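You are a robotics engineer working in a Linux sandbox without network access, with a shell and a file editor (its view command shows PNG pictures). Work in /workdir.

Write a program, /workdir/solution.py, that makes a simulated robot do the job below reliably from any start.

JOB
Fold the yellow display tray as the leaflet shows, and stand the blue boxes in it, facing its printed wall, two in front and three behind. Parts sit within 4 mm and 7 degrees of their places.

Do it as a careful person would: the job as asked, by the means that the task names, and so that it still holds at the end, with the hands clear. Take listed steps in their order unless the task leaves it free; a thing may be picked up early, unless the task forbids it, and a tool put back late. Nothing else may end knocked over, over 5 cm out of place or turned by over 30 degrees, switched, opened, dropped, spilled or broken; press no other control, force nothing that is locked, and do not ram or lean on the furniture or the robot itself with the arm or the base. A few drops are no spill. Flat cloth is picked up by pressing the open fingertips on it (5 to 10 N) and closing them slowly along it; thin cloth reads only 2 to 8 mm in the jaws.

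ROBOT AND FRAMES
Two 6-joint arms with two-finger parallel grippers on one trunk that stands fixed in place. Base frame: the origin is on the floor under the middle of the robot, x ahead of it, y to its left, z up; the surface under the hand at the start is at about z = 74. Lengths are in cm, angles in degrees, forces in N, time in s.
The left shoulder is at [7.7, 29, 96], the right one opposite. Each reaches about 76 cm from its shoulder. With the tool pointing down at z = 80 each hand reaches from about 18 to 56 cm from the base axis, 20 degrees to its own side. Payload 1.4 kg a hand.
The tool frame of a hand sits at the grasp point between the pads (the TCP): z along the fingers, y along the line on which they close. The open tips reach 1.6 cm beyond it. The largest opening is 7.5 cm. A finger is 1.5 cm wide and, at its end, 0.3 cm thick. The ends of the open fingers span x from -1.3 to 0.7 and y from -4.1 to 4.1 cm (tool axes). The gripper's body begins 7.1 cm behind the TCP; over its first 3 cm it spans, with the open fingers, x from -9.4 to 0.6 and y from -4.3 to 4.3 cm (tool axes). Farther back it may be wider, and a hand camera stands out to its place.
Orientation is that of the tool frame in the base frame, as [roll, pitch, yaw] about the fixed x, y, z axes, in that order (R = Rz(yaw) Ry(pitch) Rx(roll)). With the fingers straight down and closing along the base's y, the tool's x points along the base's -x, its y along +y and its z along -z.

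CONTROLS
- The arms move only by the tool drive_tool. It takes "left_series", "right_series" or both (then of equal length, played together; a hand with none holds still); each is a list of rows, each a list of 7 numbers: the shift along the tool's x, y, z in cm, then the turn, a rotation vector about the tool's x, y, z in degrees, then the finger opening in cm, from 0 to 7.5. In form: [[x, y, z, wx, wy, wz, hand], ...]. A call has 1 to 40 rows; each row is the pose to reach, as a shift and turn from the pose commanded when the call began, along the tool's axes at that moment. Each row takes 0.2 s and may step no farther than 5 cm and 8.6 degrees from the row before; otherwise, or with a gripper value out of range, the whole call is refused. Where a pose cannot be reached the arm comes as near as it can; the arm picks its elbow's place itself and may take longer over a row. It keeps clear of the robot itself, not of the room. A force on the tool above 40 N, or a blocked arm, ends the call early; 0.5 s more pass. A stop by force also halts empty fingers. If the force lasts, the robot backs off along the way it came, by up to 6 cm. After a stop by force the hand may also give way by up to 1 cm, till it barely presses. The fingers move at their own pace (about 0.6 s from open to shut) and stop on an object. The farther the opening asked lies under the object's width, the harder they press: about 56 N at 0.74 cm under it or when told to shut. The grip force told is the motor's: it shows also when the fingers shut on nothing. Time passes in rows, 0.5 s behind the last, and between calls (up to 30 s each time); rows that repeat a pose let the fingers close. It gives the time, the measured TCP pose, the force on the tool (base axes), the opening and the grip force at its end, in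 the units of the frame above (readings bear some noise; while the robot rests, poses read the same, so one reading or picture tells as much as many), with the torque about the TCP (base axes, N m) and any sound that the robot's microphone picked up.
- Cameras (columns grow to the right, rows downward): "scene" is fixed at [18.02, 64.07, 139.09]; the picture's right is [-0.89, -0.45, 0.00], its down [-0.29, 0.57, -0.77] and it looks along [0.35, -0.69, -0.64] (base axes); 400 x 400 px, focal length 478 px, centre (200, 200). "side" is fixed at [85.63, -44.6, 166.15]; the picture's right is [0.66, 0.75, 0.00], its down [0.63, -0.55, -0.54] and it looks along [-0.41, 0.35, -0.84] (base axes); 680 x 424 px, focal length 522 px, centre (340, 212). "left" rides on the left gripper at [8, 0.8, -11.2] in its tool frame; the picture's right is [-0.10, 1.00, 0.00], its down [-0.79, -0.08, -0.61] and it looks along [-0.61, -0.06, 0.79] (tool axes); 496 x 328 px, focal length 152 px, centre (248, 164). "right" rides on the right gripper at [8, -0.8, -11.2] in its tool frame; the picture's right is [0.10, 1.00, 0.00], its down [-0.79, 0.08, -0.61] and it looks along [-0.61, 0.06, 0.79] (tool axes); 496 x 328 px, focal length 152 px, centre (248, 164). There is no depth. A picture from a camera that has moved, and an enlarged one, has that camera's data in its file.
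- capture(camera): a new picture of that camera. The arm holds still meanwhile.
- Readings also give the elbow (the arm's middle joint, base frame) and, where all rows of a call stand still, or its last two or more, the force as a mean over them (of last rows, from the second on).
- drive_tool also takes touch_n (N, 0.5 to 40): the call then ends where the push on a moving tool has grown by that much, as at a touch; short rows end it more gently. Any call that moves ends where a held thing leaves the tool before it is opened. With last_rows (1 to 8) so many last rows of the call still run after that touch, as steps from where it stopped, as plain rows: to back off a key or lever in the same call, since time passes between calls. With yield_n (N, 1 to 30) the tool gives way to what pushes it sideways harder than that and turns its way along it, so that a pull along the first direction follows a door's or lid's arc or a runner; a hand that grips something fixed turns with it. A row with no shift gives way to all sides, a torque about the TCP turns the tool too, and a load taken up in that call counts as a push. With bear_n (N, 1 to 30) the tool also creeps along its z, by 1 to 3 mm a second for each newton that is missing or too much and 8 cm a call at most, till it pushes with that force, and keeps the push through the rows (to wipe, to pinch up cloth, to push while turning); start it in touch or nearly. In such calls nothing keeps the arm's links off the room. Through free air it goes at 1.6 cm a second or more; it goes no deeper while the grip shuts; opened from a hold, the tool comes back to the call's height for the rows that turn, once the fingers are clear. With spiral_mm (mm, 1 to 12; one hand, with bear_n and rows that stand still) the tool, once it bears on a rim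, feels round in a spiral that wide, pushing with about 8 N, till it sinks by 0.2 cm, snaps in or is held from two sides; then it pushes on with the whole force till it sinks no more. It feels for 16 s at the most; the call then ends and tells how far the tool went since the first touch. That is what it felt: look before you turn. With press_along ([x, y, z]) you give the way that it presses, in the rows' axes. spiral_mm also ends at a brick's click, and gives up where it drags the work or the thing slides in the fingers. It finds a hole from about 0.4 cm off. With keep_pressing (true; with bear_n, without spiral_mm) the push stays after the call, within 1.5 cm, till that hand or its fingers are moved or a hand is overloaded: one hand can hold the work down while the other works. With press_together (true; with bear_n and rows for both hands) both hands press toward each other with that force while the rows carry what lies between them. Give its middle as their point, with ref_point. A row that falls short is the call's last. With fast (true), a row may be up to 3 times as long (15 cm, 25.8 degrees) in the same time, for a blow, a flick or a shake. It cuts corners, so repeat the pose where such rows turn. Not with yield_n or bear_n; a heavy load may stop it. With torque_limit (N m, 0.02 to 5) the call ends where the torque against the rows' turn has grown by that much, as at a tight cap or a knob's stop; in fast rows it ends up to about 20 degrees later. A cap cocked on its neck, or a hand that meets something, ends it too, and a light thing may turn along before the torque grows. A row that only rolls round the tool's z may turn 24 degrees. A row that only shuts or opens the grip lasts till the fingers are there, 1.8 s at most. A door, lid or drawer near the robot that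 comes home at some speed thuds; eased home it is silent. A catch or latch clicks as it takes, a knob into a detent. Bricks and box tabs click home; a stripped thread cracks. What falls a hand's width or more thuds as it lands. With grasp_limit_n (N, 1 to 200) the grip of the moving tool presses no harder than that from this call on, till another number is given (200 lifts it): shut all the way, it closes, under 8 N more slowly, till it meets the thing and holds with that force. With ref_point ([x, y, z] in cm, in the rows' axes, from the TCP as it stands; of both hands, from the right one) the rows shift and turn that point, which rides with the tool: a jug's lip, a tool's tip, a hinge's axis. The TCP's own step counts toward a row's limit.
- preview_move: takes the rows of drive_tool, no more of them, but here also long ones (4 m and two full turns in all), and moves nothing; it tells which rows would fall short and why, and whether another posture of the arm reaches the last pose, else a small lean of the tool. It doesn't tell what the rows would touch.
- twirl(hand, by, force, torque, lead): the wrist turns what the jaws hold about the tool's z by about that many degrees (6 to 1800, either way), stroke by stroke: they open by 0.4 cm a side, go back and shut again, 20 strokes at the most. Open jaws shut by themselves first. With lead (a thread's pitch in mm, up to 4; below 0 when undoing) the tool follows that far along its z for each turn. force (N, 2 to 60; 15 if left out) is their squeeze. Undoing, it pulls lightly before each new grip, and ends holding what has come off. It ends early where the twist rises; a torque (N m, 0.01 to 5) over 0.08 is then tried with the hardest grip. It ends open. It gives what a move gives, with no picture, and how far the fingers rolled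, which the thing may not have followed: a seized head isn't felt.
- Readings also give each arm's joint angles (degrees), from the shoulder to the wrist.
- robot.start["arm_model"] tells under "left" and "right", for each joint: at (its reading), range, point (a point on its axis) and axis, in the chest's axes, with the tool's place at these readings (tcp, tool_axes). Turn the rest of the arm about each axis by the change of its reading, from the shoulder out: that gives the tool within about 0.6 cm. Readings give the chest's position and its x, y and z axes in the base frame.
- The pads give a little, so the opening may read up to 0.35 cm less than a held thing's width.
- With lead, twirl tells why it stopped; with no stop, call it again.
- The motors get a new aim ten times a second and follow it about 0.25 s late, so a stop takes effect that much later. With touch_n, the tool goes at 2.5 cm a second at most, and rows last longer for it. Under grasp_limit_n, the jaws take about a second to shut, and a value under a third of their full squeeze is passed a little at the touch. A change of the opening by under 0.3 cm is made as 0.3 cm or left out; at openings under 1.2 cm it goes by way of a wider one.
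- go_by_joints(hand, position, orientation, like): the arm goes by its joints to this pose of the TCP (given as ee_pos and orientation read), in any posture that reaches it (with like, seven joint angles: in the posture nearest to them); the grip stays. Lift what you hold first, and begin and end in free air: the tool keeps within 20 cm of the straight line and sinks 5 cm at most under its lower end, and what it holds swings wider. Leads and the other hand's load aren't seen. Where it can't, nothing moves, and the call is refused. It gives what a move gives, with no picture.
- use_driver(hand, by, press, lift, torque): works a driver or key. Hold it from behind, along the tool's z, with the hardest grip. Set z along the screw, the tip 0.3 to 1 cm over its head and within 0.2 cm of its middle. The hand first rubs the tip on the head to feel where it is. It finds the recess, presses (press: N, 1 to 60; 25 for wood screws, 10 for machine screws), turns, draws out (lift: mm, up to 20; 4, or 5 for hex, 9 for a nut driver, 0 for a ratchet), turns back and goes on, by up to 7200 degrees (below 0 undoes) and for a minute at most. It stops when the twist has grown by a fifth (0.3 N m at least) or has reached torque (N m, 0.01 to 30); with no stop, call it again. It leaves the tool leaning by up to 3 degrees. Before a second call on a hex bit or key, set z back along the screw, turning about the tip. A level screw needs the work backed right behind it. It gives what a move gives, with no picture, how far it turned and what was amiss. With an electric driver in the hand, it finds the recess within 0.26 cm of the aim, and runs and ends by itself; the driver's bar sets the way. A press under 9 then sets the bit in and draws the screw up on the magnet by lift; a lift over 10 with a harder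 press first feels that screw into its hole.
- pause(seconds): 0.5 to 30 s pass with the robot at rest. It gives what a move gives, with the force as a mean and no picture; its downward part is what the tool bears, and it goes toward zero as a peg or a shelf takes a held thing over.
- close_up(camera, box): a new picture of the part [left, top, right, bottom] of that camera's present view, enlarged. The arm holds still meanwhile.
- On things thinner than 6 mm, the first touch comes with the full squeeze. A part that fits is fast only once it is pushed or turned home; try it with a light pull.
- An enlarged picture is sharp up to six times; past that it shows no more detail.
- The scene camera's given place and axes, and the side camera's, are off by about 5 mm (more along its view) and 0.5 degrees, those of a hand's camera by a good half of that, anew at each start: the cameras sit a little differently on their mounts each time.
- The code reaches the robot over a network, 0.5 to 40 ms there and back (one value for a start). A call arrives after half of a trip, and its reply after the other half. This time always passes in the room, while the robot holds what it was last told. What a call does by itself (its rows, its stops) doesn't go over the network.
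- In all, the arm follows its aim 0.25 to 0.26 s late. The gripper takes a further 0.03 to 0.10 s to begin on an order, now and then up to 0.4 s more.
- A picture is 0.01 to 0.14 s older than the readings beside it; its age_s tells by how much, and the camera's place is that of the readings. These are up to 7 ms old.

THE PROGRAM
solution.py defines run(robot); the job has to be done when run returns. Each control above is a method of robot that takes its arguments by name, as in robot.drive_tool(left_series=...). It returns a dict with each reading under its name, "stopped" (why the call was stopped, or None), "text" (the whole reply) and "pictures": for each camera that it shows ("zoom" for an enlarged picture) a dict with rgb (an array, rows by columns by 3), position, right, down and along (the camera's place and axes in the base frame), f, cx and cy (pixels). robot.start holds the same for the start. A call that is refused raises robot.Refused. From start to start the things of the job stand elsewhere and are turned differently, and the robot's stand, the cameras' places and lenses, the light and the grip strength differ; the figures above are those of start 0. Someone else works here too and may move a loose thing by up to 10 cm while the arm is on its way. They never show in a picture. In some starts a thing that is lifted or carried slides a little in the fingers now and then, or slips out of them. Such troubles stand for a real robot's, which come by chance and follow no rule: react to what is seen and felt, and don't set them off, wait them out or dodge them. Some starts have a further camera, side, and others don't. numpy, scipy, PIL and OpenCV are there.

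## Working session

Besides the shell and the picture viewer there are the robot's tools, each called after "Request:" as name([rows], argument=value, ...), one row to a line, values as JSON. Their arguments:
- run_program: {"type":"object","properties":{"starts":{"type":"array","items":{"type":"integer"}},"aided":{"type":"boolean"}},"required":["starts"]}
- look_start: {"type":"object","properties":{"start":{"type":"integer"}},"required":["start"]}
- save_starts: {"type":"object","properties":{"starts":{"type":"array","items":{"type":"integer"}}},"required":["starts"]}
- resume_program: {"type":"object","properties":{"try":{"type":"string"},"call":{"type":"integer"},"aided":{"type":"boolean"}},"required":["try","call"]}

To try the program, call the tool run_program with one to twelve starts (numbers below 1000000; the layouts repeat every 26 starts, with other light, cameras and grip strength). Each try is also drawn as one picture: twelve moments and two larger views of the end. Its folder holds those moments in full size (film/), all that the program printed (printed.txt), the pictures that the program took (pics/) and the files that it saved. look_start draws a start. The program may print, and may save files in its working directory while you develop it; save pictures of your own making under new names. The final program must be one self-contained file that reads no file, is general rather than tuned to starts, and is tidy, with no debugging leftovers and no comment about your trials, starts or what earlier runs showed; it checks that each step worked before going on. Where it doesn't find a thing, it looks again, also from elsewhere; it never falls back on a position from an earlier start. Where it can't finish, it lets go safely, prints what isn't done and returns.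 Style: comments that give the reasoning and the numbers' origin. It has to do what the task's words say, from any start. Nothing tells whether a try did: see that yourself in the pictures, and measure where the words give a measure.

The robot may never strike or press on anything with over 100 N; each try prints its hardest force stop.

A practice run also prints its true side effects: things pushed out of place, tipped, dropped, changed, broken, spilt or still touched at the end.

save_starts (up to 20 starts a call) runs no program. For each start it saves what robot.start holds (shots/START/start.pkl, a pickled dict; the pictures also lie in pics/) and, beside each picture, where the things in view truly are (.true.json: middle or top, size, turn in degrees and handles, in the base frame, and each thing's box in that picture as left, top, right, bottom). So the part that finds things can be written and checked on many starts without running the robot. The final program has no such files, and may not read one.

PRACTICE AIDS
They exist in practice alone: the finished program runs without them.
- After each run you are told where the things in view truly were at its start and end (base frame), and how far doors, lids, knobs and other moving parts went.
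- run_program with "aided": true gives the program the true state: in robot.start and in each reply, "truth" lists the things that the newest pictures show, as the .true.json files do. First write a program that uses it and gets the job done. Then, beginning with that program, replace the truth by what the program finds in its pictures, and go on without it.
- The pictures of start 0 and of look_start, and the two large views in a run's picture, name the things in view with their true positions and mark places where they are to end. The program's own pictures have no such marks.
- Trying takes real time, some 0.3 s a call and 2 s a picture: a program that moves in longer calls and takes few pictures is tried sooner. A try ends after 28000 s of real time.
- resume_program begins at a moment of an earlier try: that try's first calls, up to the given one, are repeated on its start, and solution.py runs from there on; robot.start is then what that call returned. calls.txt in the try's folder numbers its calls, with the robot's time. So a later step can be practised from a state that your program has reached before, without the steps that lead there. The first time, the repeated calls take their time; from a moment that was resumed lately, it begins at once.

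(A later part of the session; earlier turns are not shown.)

```bash
cd /workdir; cat prog/p2.py
```

```text
# ---------------------------------------------------------------- seeing

HIDDEN, PLAIN, GREEN, YELLOW, BLUE = range(5)  # what a pixel shows; the table is green
# What lies within and beyond a thing's edge, the surer first: bar codes and glare are plain too.
EDGES = {YELLOW: [([YELLOW], [GREEN, PLAIN])],
         BLUE: [([BLUE, PLAIN], [GREEN, YELLOW]), ([BLUE], [PLAIN])]}

CELL = 0.5  # the table is mapped in cells this wide, as far as the arms reach
MAP = np.stack(np.meshgrid(np.arange(14, 82, CELL), np.arange(-62, 56, CELL), [TABLE_Z],
                           indexing="ij"), -1)[:, :, 0]


def cells(points):
    """The (column, row) of points in the table's map."""
    return (np.asarray(points)[..., 1::-1] - MAP[0, 0, 1::-1]) / CELL


def fill(shape, outlines):
    """A mask of the convex hulls of several sets of (column, row) points."""
    mask = np.zeros(shape[:2], np.uint8)
    for outline in outlines:
        hull = cv2.convexHull(np.round(np.clip(outline, -4000, 4000) * 16).astype(np.int32))
        cv2.fillConvexPoly(mask, hull, 1, shift=4)
    return mask


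def cloud(parts):
    """Points all over some convex parts: along the lines between each two of their corners."""
    return np.vstack([np.linspace(part[a], part[b], 12).reshape(-1, 3) for part in parts
                      for a, b in [np.triu_indices(len(part), 1)]])


class View:
    """A hand's picture with its camera's true place, and each pixel sorted by its colour."""

    def __init__(self, picture, body, arm):
        self.rgb = picture["rgb"].astype(np.float32)
        self.f, self.centre = picture["f"], np.array([picture["cx"], picture["cy"]]) - 0.5
        axes = np.stack([picture["right"], picture["down"], picture["along"]], 1)
        self.arm, self.q, self.rounding = arm, arm.q, arm.rounding
        self.mount = (arm.reading.R.T @ (picture["position"] - arm.reading.p),
                      arm.reading.R.T @ Rotation.from_matrix(axes).as_matrix())
        self.tray = None  # the closed tray, where its walls may hide boxes
        self.place_camera()
        self.kind = self.sort_pixels(np.vstack([a.balls(a.q, a.width) for a in body.arms.values()]))

    def place_camera(self):
        self.hand, errors = self.arm.pose_at(self.q, self.rounding), self.arm.errors
        self.origin = self.hand.p + self.hand.R @ (self.mount[0] + errors[12:15])
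        self.axes = self.hand.R @ from_rotvec(errors[15:18]) @ self.mount[1]

    def sort_pixels(self, robot_balls):
        """Colours are told by log(red / green) and log(blue / green), which shade leaves alone.
        In white light the table has (-0.2, -0.11); that gives each camera's colour cast."""
        height, width = self.rgb.shape[:2]
        grid = np.stack(np.meshgrid(np.arange(1.5, width, 4), np.arange(1.5, height, 4)), -1)
        rays = np.dstack([(grid - self.centre) / self.f, np.ones(grid.shape[:2])]) @ self.axes.T
        rays /= np.linalg.norm(rays, axis=2, keepdims=True)
        to_ball = robot_balls[:, :3] - self.origin
        tangent = (to_ball ** 2).sum(1) - (robot_balls[:, 3] + 0.15) ** 2
        apart = tangent > 16  # all but the balls round this very camera
        robot = (rays @ to_ball[apart].T > np.sqrt(tangent[apart])).any(2)
        ground = self.origin + rays * (TABLE_Z - self.origin[2]) / np.minimum(rays[..., 2:], -1e-6)
        on_table = (np.abs(ground[..., :2] - [42, -8]) < [24, 36]).all(2) & ~robot
        robot, on_table = (cv2.resize(m.astype(np.float32), (width, height)) > 0.2
                           for m in (robot, on_table))

        smooth = cv2.GaussianBlur(self.rgb, (0, 0), 0.8) + 6
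        red, blue = (np.log(smooth[..., i] / smooth[..., 1]) for i in (0, 2))
        table = on_table & (red < -0.08) & (np.abs(blue + 0.12) < 0.15)
        if table.sum() > 2000:
            red -= np.median(red[table]) + 0.2
            blue -= np.median(blue[table]) + 0.11
        kind = np.full((height, width), PLAIN, np.uint8)
        kind[(red + blue < -0.17) & (red < -0.06) & (np.abs(blue + 0.15) < 0.17)] = GREEN
        kind[(blue < -0.45) & (red > -0.05)] = YELLOW
        kind[(blue > 0.15) & (blue - red > 0.47)] = BLUE
        kind[robot | (smooth.max(2) < 30)] = HIDDEN
        return kind

    def depth(self, points):
        return (points - self.origin) @ self.axes[:, 2]

    def pixels(self, points):
        seen = (points - self.origin) @ self.axes
        return self.centre + self.f * seen[..., :2] / np.maximum(seen[..., 2:], 0.01)

    def kind_at(self, pixels, kind=None):
        kind = self.kind if kind is None else kind
        u, v = np.moveaxis(np.round(pixels).astype(int), -1, 0)
        inside = (u >= 0) & (v >= 0) & (u < kind.shape[1]) & (v < kind.shape[0])
        return np.where(inside, kind[v * inside, u * inside], HIDDEN)

    def shadow(self, points):
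        """Where the lines of sight through the points meet the table."""
        sight = points - self.origin
        return self.origin + sight * (TABLE_Z - self.origin[2]) / np.minimum(sight[..., 2:], -0.5)

    def silhouette(self, parts):
        cut = [cloud([p]) for p in parts if self.depth(p).min() <= 1]  # these reach past the lens
        ahead = [p[self.depth(p) > 1] for p in parts + cut]
        return fill(self.kind.shape, [self.pixels(p) for p in ahead if len(p)])

    def without(self, parts):
        """This view with some convex parts blotted out."""
        view = copy.copy(self)
        view.kind = np.where(self.silhouette(parts), HIDDEN, self.kind)
        return view

    def shows(self, points):
        """Which points are not behind a wall of the closed tray."""
        if not self.tray:
            return np.ones(points.shape[:-1], bool)
        sight = self.origin - points
        to_rim = sight * np.clip((TABLE_Z + RIM - points[..., 2:]) / sight[..., 2:], 0, 1)
        inside = [self.tray.covers(points + share * to_rim) for share in np.linspace(0, 1, 5)]
        return np.all(inside, 0) | ~np.any(inside, 0)

    def kind_of(self, points):
        return np.where(self.shows(points), self.kind_at(self.pixels(points)), HIDDEN)

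    def near_face(self, plate):
        """The corners of a card's face that is turned this way; its cut edges are grey."""
        return np.arange(int((plate[1] - plate[0]) @ (self.origin - plate[0]) > 0), len(plate), 2)

    def outline(self, parts, colour):
        """Points every 4 pixels along the outline of some convex parts: each as a mix of two
        corners (first, second, share), with its pixel and its outward normal."""
        found, first, faces = [np.zeros((0, 7))], 0, []
        for part in parts:
            corner = self.pixels(part)
            shown = self.near_face(part) if colour == YELLOW else np.arange(len(part))
            faces.append(part[shown])
            hull = shown[cv2.convexHull(corner[shown].astype(np.float32), returnPoints=False)[:, 0]]
            for a, b in zip(hull, np.roll(hull, -1)) if self.depth(part).min() > 1 else ():
                run = corner[b] - corner[a]
                length = np.linalg.norm(run) + 1e-9
                normal = np.array([run[1], -run[0]]) / length
                normal *= np.sign(normal @ (corner[a] - corner[shown].mean(0)))
                share = np.arange(2.5, length - 2, max(4, length / 200))[:, None] / length
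                one = np.ones_like(share)
                found.append(np.hstack([one * [first + a, first + b], share,
                                        corner[a] + share * run, one * normal]))
            first += len(part)
        found = np.vstack(found)
        for side in (-3, 3):
            found = found[self.kind_at(found[:, 3:5] + side * found[:, 5:]) != HIDDEN]
        u, v = np.round(found[:, 3:5] + 3 * found[:, 5:]).astype(int).T
        found = found[self.silhouette(faces)[v, u] == 0]
        return (found[:, 0].astype(int), found[:, 1].astype(int), found[:, 2:3],
                found[:, 3:5], found[:, 5:])

    def edge_offsets(self, pixels, normals, colour, reach):
        """How far along each normal the colour ends, within reach pixels (else nan)."""
        steps = np.arange(-np.ceil(reach.max()) - 4, np.ceil(reach.max()) + 5)
        line = (pixels[:, None] + steps[:, None] * normals[:, None]).astype(np.float32)
        kind = self.kind_at(line)
        rgb = cv2.remap(self.rgb, line[..., 0], line[..., 1], cv2.INTER_LINEAR)
        if colour == GREEN:  # coming from the table: even cut or shaded card is redder than that
            rgb = cv2.GaussianBlur(rgb[:, ::-1], (0, 0), 0.7) + 6
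            red = np.log(rgb[..., 0] / rgb[..., 1])
            red = np.maximum.accumulate(red - red[:, :3].mean(1, keepdims=True), 1)
            return np.array([np.interp(0.1, rise, steps[::-1], right=np.nan) for rise in red])
        ends = np.zeros((len(line), len(steps) - 8), bool)
        for within, beyond in EDGES[colour]:
            inside, outside = np.isin(kind, within), np.isin(kind, beyond)
            ends |= (inside[:, 2:-6] & inside[:, 3:-5] & ~inside[:, 4:-4] & outside[:, 6:-2]
                     & outside[:, 7:-1] & (np.abs(steps[4:-4]) <= reach[:, None])
                     & ~ends.any(1, keepdims=True))
        nearest = np.where(ends, np.abs(steps[4:-4]), np.inf).argmin(1)
        rgb = rgb[np.arange(len(rgb))[:, None], nearest[:, None] + np.arange(9)]
        # Sum up the thing's share of the pixels across the edge. It is measured square to the
        # background's colour, so that shadows and cut edges count for nothing.
        own, behind = rgb[:, :2].mean(1), rgb[:, 7:].mean(1) + 1e-3
        probe = own - behind * ((own * behind).sum(1) / (behind * behind).sum(1))[:, None]
        share = (rgb[:, 2:7] * probe[:, None]).sum((1, 2)) / ((own * probe).sum(1) + 1e-3)
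        return np.where(ends.any(1), steps[nearest + 2] - 0.5 + np.clip(share, 0, 5), np.nan)


Fit = namedtuple("Fit", "x covariance matched share")


def fit(shape, guess, spread, views, colour, reach=1.5):
    """Move shape(x), a list of convex parts, onto the edges of a colour in the views.

    x starts at guess and is held there as firmly as spread says. Edges are sought within reach
    cm at first, then ever closer. The result tells how many outline points met an edge, and which
    share of the visible ones that is."""
    x = np.array(guess, float)
    prior = 1 / np.asarray(spread, float) ** 2
    for radius in reach * np.array([1, 1, 0.7, 0.45, 0.25, 0, 0]):
        parts = shape(x)
        corners = np.vstack(parts)
        slopes = np.stack([np.vstack(shape(x + d)) - corners for d in 0.01 * np.eye(len(x))], -1)
        rows, tried = [np.zeros((0, len(x) + 2))], 0
        for view in views:
            a, b, t, pixels, normals = view.outline(parts, colour)
            points = (1 - t) * corners[a] + t * corners[b]
            use = view.shows(points) | (colour != BLUE)
            if not use.any():
                continue
            depth = view.depth(points)
            span = np.maximum(radius * view.f / depth, 2.5)
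            miss = view.edge_offsets(pixels, normals, colour, span)
            pull = np.c_[view.f * normals, -(normals * (pixels - view.centre)).sum(1)]
            moves = 100 * ((1 - t[..., None]) * slopes[a] + t[..., None] * slopes[b])
            J = np.einsum("ni,nik->nk", pull @ view.axes.T / depth[:, None], moves)
            rows.append(np.c_[J, miss, span][use & ~np.isnan(miss)])
            by_box = np.isnan(miss) & (view.kind_at(pixels + 3 * normals) == BLUE)
            tried += (use & ~by_box).sum()  # where a box is in the way, no edge can be asked for
        rows = np.vstack(rows)
        J, miss, span = rows[:, :-2], rows[:, -2], rows[:, -1]
        step = np.zeros(len(x))
        for tolerance in (1, 0.5, 0.3, 0.3):  # stray edges lose their weight
            weight = 1 / (1 + ((miss - J @ step) / (tolerance * span)) ** 2) * 2.5 / span
            information = J.T @ (weight[:, None] * J) + np.diag(prior)
            step = np.linalg.solve(information, J.T @ (weight * miss) + prior * (guess - x))
        x = x + step
    matched = int((np.abs(miss - J @ step) < 1.5).sum())
    return Fit(x, np.linalg.inv(information), matched, matched / max(tried, 1))


# ---------------------------------------------------------------- the tray

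def plate(outline):
    return np.array([(x, y, z) for x, y in outline for z in (0, CARD)], float)


def strip(x0, y0, x1, y1):
    return plate([(x0, -y0), (x0, y0), (x1, y1), (x1, -y1)])


def bend(points, axis, crease, angle):
    """Fold points up about a crease that lies across the given axis."""
    out, up = points[:, axis] - crease, points[:, 2] - CARD / 2
    points = points.copy()
    points[:, axis] = crease + out * cos(angle) - up * sin(angle)
    points[:, 2] = CARD / 2 + out * sin(angle) + up * cos(angle)
    return points


class Tray:
    """Where the tray lies and how far each crease is folded: x, y, yaw and twelve angles."""

    WALLS = {-1: 3, 1: 4}                                       # places in that state, by sy,
    EARS = {(1, -1): 5, (1, 1): 6, (-1, -1): 7, (-1, 1): 8}     # by (sx, sy)
    ENDS = {1: [9, 10, 11], -1: [12, 13, 14]}                   # and by sx

    BASE = strip(-END_X[0], WALL_Y, END_X[0], WALL_Y)
    LONG_WALL = plate([(x, y) for x in (-EAR_X, EAR_X) for y in (WALL_Y, WALL_Y + WALL)])
    EAR = plate([(EAR_X, 7.25), (17.1, 7.25), (17.55, 7.75), (17.55, 10.45), (15, 11.8),
                 (EAR_X, 12.05)])
    END = [strip(END_X[0], 7.1, END_X[1], 7.1), strip(END_X[1], 6.7, END_X[2], 6.7),
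           strip(END_X[2], 6.65, END_TIP, 6.25)]

    WORTH = np.array([0, -1, -1, 1, 0], np.float32)  # of covering a pixel, by its kind

    def __init__(self, state):
        self.state = np.r_[state, np.zeros(15 - len(state))]
        self.locked = np.zeros(15, bool)

    @property
    def yaw(self):
        return self.state[2]

    @property
    def R(self):
        return rot(Z, self.yaw)

    @property
    def closed(self):
        return self.locked[3:].all()

    def point(self, local):
        return np.asarray(local, float) @ self.R.T + [*self.state[:2], TABLE_Z]

    def local(self, point):
        return (point - [*self.state[:2], TABLE_Z]) @ self.R

    def covers(self, points):
        """Whether points lie over its floor."""
        return (np.abs(self.local(points)[..., :2]) < [END_X[0], WALL_Y]).all(-1)

    def pose(self, sx, local):
        """A pose given for the right hand in the tray's frame, for the hand on side sx."""
        turn = self.R * [sx, 1, 1]
        return Pose(self.point(local.p * [sx, 1, 1]), turn @ local.R * [1, sx, 1], local.gap,
                    np.r_[turn @ local.load[:3], sx * turn @ local.load[3:]])

    def end_parts(self, sx):
        """The outer wall, its top and the inner wall, in the tray's frame as if at its right."""
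        parts = list(self.END)
        for i in (2, 1, 0):
            parts[i:] = [bend(p, 0, END_X[i], self.state[self.ENDS[sx][i]]) for p in parts[i:]]
        return parts

    def parts(self):
< truncated lines 298-339 >
...e.copy(), np.r_[0.1, 0.1, 0.4, np.where(self.locked, 0.1, 2.0)[3:]]
        guess[list(worked)], spread[list(worked)] = expected, 6
        worths = [self.WORTH[view.kind] for view in views]

        def score(state):  # a crease that hardly shows keeps its guess: a change costs pixels
            parts = Tray(state).parts()
            cover = sum(np.vdot(worth, view.silhouette([p[view.near_face(p)] for p in parts]))
                        for worth, view in zip(worths, views))
            return cover - np.minimum(np.abs(state - guess), 20)[3:] @ (16 / spread[3:])

        elsewhere = Tray(guess)
        elsewhere.search(views, np.arange(-44, 45, 4))
        elsewhere.search(views, np.arange(-4, 5, 2))  # its shadow changes with its place
        starts = [(Tray(guess), spread[:3])]
        if (np.abs(elsewhere.state - guess)[:3] > [0.8, 0.8, 3]).any():
            starts.append((elsewhere, [2, 2, 6]))
        fits = []
        for tray, leeway in starts:
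            tray.state[:3] = fit(lambda x: Tray(np.r_[x, guess[3:]]).parts(), tray.state[:3],
                                 leeway, views, YELLOW).x
            for places, angles in tray.variants():
                trials = np.tile(tray.state, (1 + len(angles), 1))
                trials[1:, places] = angles
                tray.state = max(np.unique(np.where(self.locked, guess, trials), axis=0), key=score)
            fits.append(fit(lambda x: Tray(x).parts(), tray.state, spread, views, YELLOW, 0.8))
        found = fits[-1] if score(fits[-1].x) > 1.03 * score(fits[0].x) else fits[0]
        if found.matched < 40 or found.share < (0.4 if self.closed else 0.55):  # its rim is ragged
            return False
        # Untouched creases keep their angles unless the change is plain, so noise cannot add up.
        kept = self.locked | (spread == 2) & (np.abs(found.x - guess) < 8)
        self.state = np.where(kept, guess, found.x)
        return True

    def refine(self, view):
        """Fit the closed tray to where the table ends in a view of its whole rim. Its size tells by
        how much the camera's height is overrated, which is returned. Against true places, blur and
        uneven light make the rim 1.5 % too large and shift it by half a millimetre."""
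        x = fit(lambda x: [p + x[3] * Z for p in Tray(np.r_[x[:3], self.state[3:]]).parts()],
                np.r_[self.state[:3], 0], [1, 1, 3, 0.5], [view], GREEN, 0.6).x
        self.state[:3] = x[:3] + self.R @ [-0.05, 0.04, 0]
        return x[3] - 0.015 * (view.origin[2] - TABLE_Z - RIM)

    def has_moved(self, view):
        """Whether a view shows table well within the tray's outline, or card well beyond it."""
        mask, shown = view.silhouette(self.parts()), view.kind != HIDDEN
        near, far = (cv2.dilate(mask, np.ones((size, size))) for size in (9, 25))
        # Specks of green are not the table: they show where a blue box mirrors the yellow card.
        table = cv2.morphologyEx(np.uint8(view.kind == GREEN), cv2.MORPH_OPEN, np.ones((9, 9)))
        within = table[shown & (cv2.erode(mask, np.ones((9, 9))) > 0)]
        beyond = view.kind[shown & (near < far)] == YELLOW
        return within.sum() > 0.012 * len(within) or beyond.sum() > 0.07 * len(beyond)


def blank_in_camera(view, tray):
    """The flat blank's place and axes in a view's camera frame, and a weight for their errors;
    None if the view does not show it well."""
    tray = Tray(tray.state[:3])
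    tray.search([view], np.arange(-15, 16, 3))
    middle, flat = tray.point((0, 0, 0)), tray.parts()
    found = fit(lambda x: [(p - middle) @ from_rotvec(x[3:]).T + middle + x[:3] for p in flat],
                np.zeros(6), [3, 3, 3, 6, 6, 6], [view], YELLOW, reach=3.5)
    if found.matched < 50 or found.share < 0.6:
        return None
    # Beyond the picture's own noise, the arm's model is good to about 0.5 mm and 0.1 degrees.
    covariance = found.covariance + np.diag([0.05] * 3 + [0.1] * 3) ** 2
    return (view.axes.T @ (middle + found.x[:3] - view.origin),
            view.axes.T @ from_rotvec(found.x[3:]) @ tray.R,
            np.linalg.inv(np.linalg.cholesky(covariance)))


def tip_pixel(views):
    """Where one hand's camera shows the shut fingers' end: the top of the wedge that stays dark
    while the background changes."""
    u, v = np.round(views[0].pixels(views[0].hand.p)).astype(int) - [14, 18]
    patch = np.percentile([view.rgb[v:v + 28, u:u + 29, 0] for view in views], 80, axis=0)
    bright, dark = np.median(patch), patch[-4:].min()
    finger = np.clip(2 * (bright - patch) / (bright - dark) - 0.5, 0, 1)
    widths = np.minimum.accumulate(finger.sum(1)[::-1])[::-1]
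    row = np.interp(2.5, widths, np.arange(28))  # half of the 5 pixels that the end is wide
    columns = finger[int(row):int(row) + 5].sum(0) + 1e-6
    return np.array([u + columns @ np.arange(29) / columns.sum(), v + row])


def calibrate(body, views, tray):
    """Find the errors of both arms that make all views agree on one blank lying on the table,
    and put the fingertips where their cameras see them. Returns whether the views agree."""
    arms = list(body.arms.values())
    sights = [(view, blank_in_camera(view, tray)) for view in views]
    sights = [(view, *sight) for view, sight in sights if sight]
    if min(sum(sight[0].arm is arm for sight in sights) for arm in arms) < 6:
        return False
    own_views = [[sight[0] for sight in sights if sight[0].arm is arm] for arm in arms]
    tips = [(own[0], tip_pixel(own)) for own in own_views]
    # The errors' likely sizes, from the robot's description.
    likely = np.tile([4] * 6 + [1.5] * 3 + [1, 1, 0.3] + [0.3] * 3 + [0.3] * 3, 2)

    def misses(x):
        for arm, errors in zip(arms, x[3:].reshape(2, -1)):
            arm.errors = errors.copy()
        out, blank = [], Tray(x[:3])
        for view, p, R, weight in sights:
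            view.place_camera()
            out.append(weight @ np.r_[view.origin + view.axes @ p - blank.point((0, 0, 0)),
                                      rotvec(view.axes @ R @ blank.R.T)])
        for view, pixel in tips:  # the edge that shows lies 0.4 cm toward the camera
            out.append((view.pixels(view.hand.p + 0.4 * view.hand.R[:, 0]) - pixel) / 0.5)
        return np.concatenate(out + [x[3:] / likely])

    start = np.concatenate([tray.state[:3]] + [arm.errors for arm in arms])
    x = least_squares(misses, least_squares(misses, start).x, loss="soft_l1", f_scale=2).x
    left = np.abs(misses(x)[:6 * len(sights)]).reshape(-1, 6).max(1)
    for view in views:
        view.place_camera()
    tray.state[:3] = x[:3]
    return (left > 5).sum() <= 1


# ---------------------------------------------------------------- the boxes

class Box:
    """A box's middle and axes: x along its printed faces, z toward its top."""

    CORNERS = np.array(list(itertools.product(SIDES, repeat=3)))
    INSIDE = np.array(list(itertools.product((-0.8, -0.3, 0.3, 0.8), repeat=3))) * BOX / 2
    NAME, NAME_Y = 4.0, -0.11  # the length of the name on its top, and where its ink is centred
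    POSTURES = (np.eye(3), rot(X, 90), rot(Y, 90))  # standing, on a face, on a narrow side

    def __init__(self, middle, R):
        self.middle, self.R = np.array(middle, float), R
        self.share = 0.0    # of its outline that met an edge when it was measured
        self.looks = 0      # how often a hand has looked at it from near by
        self.placings = 0   # how often it has been stood in the tray since it last passed there
        self.read = 0.0     # how many clear looks at its name agree on which way round it is

    @classmethod
    def resting(cls, spot, yaw, posture=POSTURES[0], floor=0.0):
        return cls([*spot[:2], TABLE_Z + floor + np.abs(posture[2]) @ BOX / 2],
                   rot(Z, yaw) @ posture)

    @property
    def yaw(self):
        return turn_between(Z, X, self.R[:, 0])

    @property
    def standing(self):
        return self.R[2, 2] > cos(12)

    def corners(self, margin=0.0):
        return self.middle + (self.CORNERS * (BOX / 2 + margin)) @ self.R.T

    def moved(self, x):
        box = Box(self.middle + x[:3], from_rotvec(x[3:]) @ self.R)
        box.read = self.read
        return box

    def distance(self, points):
        outside = np.abs((points - self.middle) @ self.R) - BOX / 2
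        return np.linalg.norm(np.maximum(outside, 0), axis=-1)

    def blue_share(self, view):
        """How much of the box's volume shows blue in a view, and how much shows at all."""
        kinds = view.kind_of(self.middle + self.INSIDE @ self.R.T)
        return (kinds == BLUE).mean(), (kinds != HIDDEN).mean()

    def best_views(self, views):
        """The four nearest views that show most of it."""
        return sorted(views, key=lambda view: np.prod(self.blue_share(view)) ** 2
                      / np.linalg.norm(view.origin - self.middle))[-4:]

    def is_in(self, views):
        blue, seen = np.sum([self.blue_share(view) for view in self.best_views(views)], 0)
        return blue > 0.7 * seen > 0

    def measured(self, views, reach):
        """This box moved onto its edges in the views, with the share of its outline that met
        one. It stays level on what it rests on."""
        found = fit(lambda x: [self.moved(x).corners()], np.zeros(6),
                    [2, 2, 0.005, 0.05, 0.05, 20], views, BLUE, reach)
        box = self.moved(found.x)
        sure = np.sqrt(np.diag(found.covariance))[:2].max() < 0.3 and found.matched >= 12
        box.share = found.share if sure else 0.0
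        return box

    def whiteness(self, view, points):
        """The red light from points given in the box's frame: blue card has hardly any."""
        pixels = view.pixels(self.middle + points @ self.R.T).astype(np.float32)
        return cv2.remap(view.rgb[..., 0], pixels[..., 0], pixels[..., 1], cv2.INTER_CUBIC)

    def by_name(self, view):
        """This box moved so that the white name lies along the middle of its top, and turned so
        that it reads from its -y side; None if the view does not show the name well."""
        box = self
        x, y = np.meshgrid(np.arange(-3, 3.01, 0.04), np.arange(-1.4, 1.41, 0.04))
        for band in (0.9, 0.6, 0.45):
            ink = box.whiteness(view, np.dstack([x, y, np.full_like(x, BOX[2] / 2)]))
            ink = cv2.morphologyEx(ink, cv2.MORPH_TOPHAT, np.ones((27, 1))) * (np.abs(y) < band)
            level = np.median(ink.max(0))
            inked = np.clip(3 * ink.max(0) / (level + 1) - 1, 0, 1)
            inked = cv2.morphologyEx(inked[None], cv2.MORPH_CLOSE, np.ones((1, 7)))[0]
            inked = np.r_[np.minimum.accumulate(inked[75::-1])[:0:-1], np.minimum.accumulate(inked[75:])]
            ink = np.maximum(ink - 0.2 * level, 0) * inked + 1e-9
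            line = np.polyfit(x.ravel(), y.ravel(), 2, w=np.sqrt(ink.ravel()))
            along = inked @ x[0] / (inked.sum() + 1e-9)
            box = box.moved(np.r_[box.R @ [along, np.average(y, weights=ink), 0],
                                  box.R[:, 2] * np.degrees(line[1] + 2 * line[0] * along)])
        height = np.sqrt(np.average((y - np.polyval(line, x)) ** 2, weights=ink))
        if level < 15 or abs(0.04 * inked.sum() - self.NAME) > 0.25 or height > 0.2:
            return None
        # The tall letters stand at both ends, so the line through the ink curves up there.
        box.read += np.clip(line[0] / 0.009, -1, 1)
        if box.read < 0:
            box.read, box.R = -box.read, box.R @ rot(Z, 180)
        return box.moved(np.r_[-self.NAME_Y * box.R[:, 1], 0, 0, 0])

    def by_print(self, view):
        """This fallen box with its top at the right end. By rectified pictures, a face has its ring
        0.5 cm above the middle, and a narrow side its bar code 2.4 cm below."""
        up, turn = np.round(self.R[2]), np.arange(0, 360, 10)[:, None]
        height, radius = (0.5, 1.2) if up[1] else (-2.4, 0.8)
        mark = up * BOX / 2 + radius * (cos(turn) * Z + sin(turn) * np.cross(up, Z))
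        here, there = self.whiteness(view, np.stack([mark + height * Z, mark - height * Z])).mean(1)
        return Box(self.middle, self.R if here > there else self.R @ rot(up, 180))


def standing_in(tray, view):
    """The boxes that stand in the closed tray. There their glossy sides mirror the yellow card,
    so they are found by their blue tops and the names on them."""
    found = []
    top = np.array([(x, y, BOX[2] / 2) for x in (-2, -0.7, 0.7, 2) for y in (-1.1, 1.1)])
    for x, y, yaw in itertools.product(range(-18, 19), range(-10, 11), range(0, 180, 15)):
        box = Box.resting(tray.point((x / 2, y / 2, 0)), tray.yaw + yaw, floor=CARD)
        kinds = view.kind_of(box.middle + top @ box.R.T)
        if ((kinds == BLUE).sum() >= max(5, (kinds != HIDDEN).sum())
                and all(other.distance(box.middle) > 1 for other in found)):
            found += filter(None, [box.by_name(view)])
    return found


def box_near(spot, floor, views):
    """The box that best fits the edges about a spot, in any turn; standing if that fits well."""
    views = Box.resting(spot, 0).best_views(views)
    best = None
    for posture in Box.POSTURES:
        fits = [Box.resting(spot, yaw, posture, floor).measured(views, 2.0)
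                for yaw in range(-180, 0, 30)]
        box = max(fits, key=lambda box: box.share)
        if best is None or box.share > best.share + 0.1:
            best = box
        if best.share > 0.8:
            break
    return best


def find_boxes(views, where, tray, known, count):
    """Up to count boxes other than the known ones, on the cells of the map named by where.
    Each view votes on the space over the table: a box's volume is blue from all sides."""
    worth = np.array([0, -0.2, -1.5, -1, 1], np.float32)  # by the pixel's kind; print is plain
    space = MAP + np.array([0.9, 2.7, 4.5, 6.2, 7.6])[:, None, None, None] * Z
    found, where = [], where.copy()
    for _ in range(count + 4):
        taken = [box.corners(0.4) for box in known + found]
        votes = sum(worth[view.without(taken).kind_of(space)] for view in views)
        tall, low = (cv2.blur(layer.mean(0), (7, 7)) for layer in (votes, votes[:2]))
        score = np.maximum(tall, 0.7 * low) * where
        if len(found) == count or score.max() < 0.25:
            break
        spot = MAP[np.unravel_index(score.argmax(), score.shape)]
        where &= np.linalg.norm(MAP - spot, axis=-1) > 3
        box = box_near(spot, CARD * tray.covers(spot), views)
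        if box.share > 0.55 and all(other.distance(box.middle) > 1.5 for other in known + found):
            for view in box.best_views(views) if box.standing else ():
                named = box.by_name(view)
                if named:  # several views place it better than one, so take only which way it reads
                    box.read, box.R = named.read, box.R @ rot(Z, 180 * (named.R[:, 0] @ box.R[:, 0] < 0))
            found.append(box)
    return found
```

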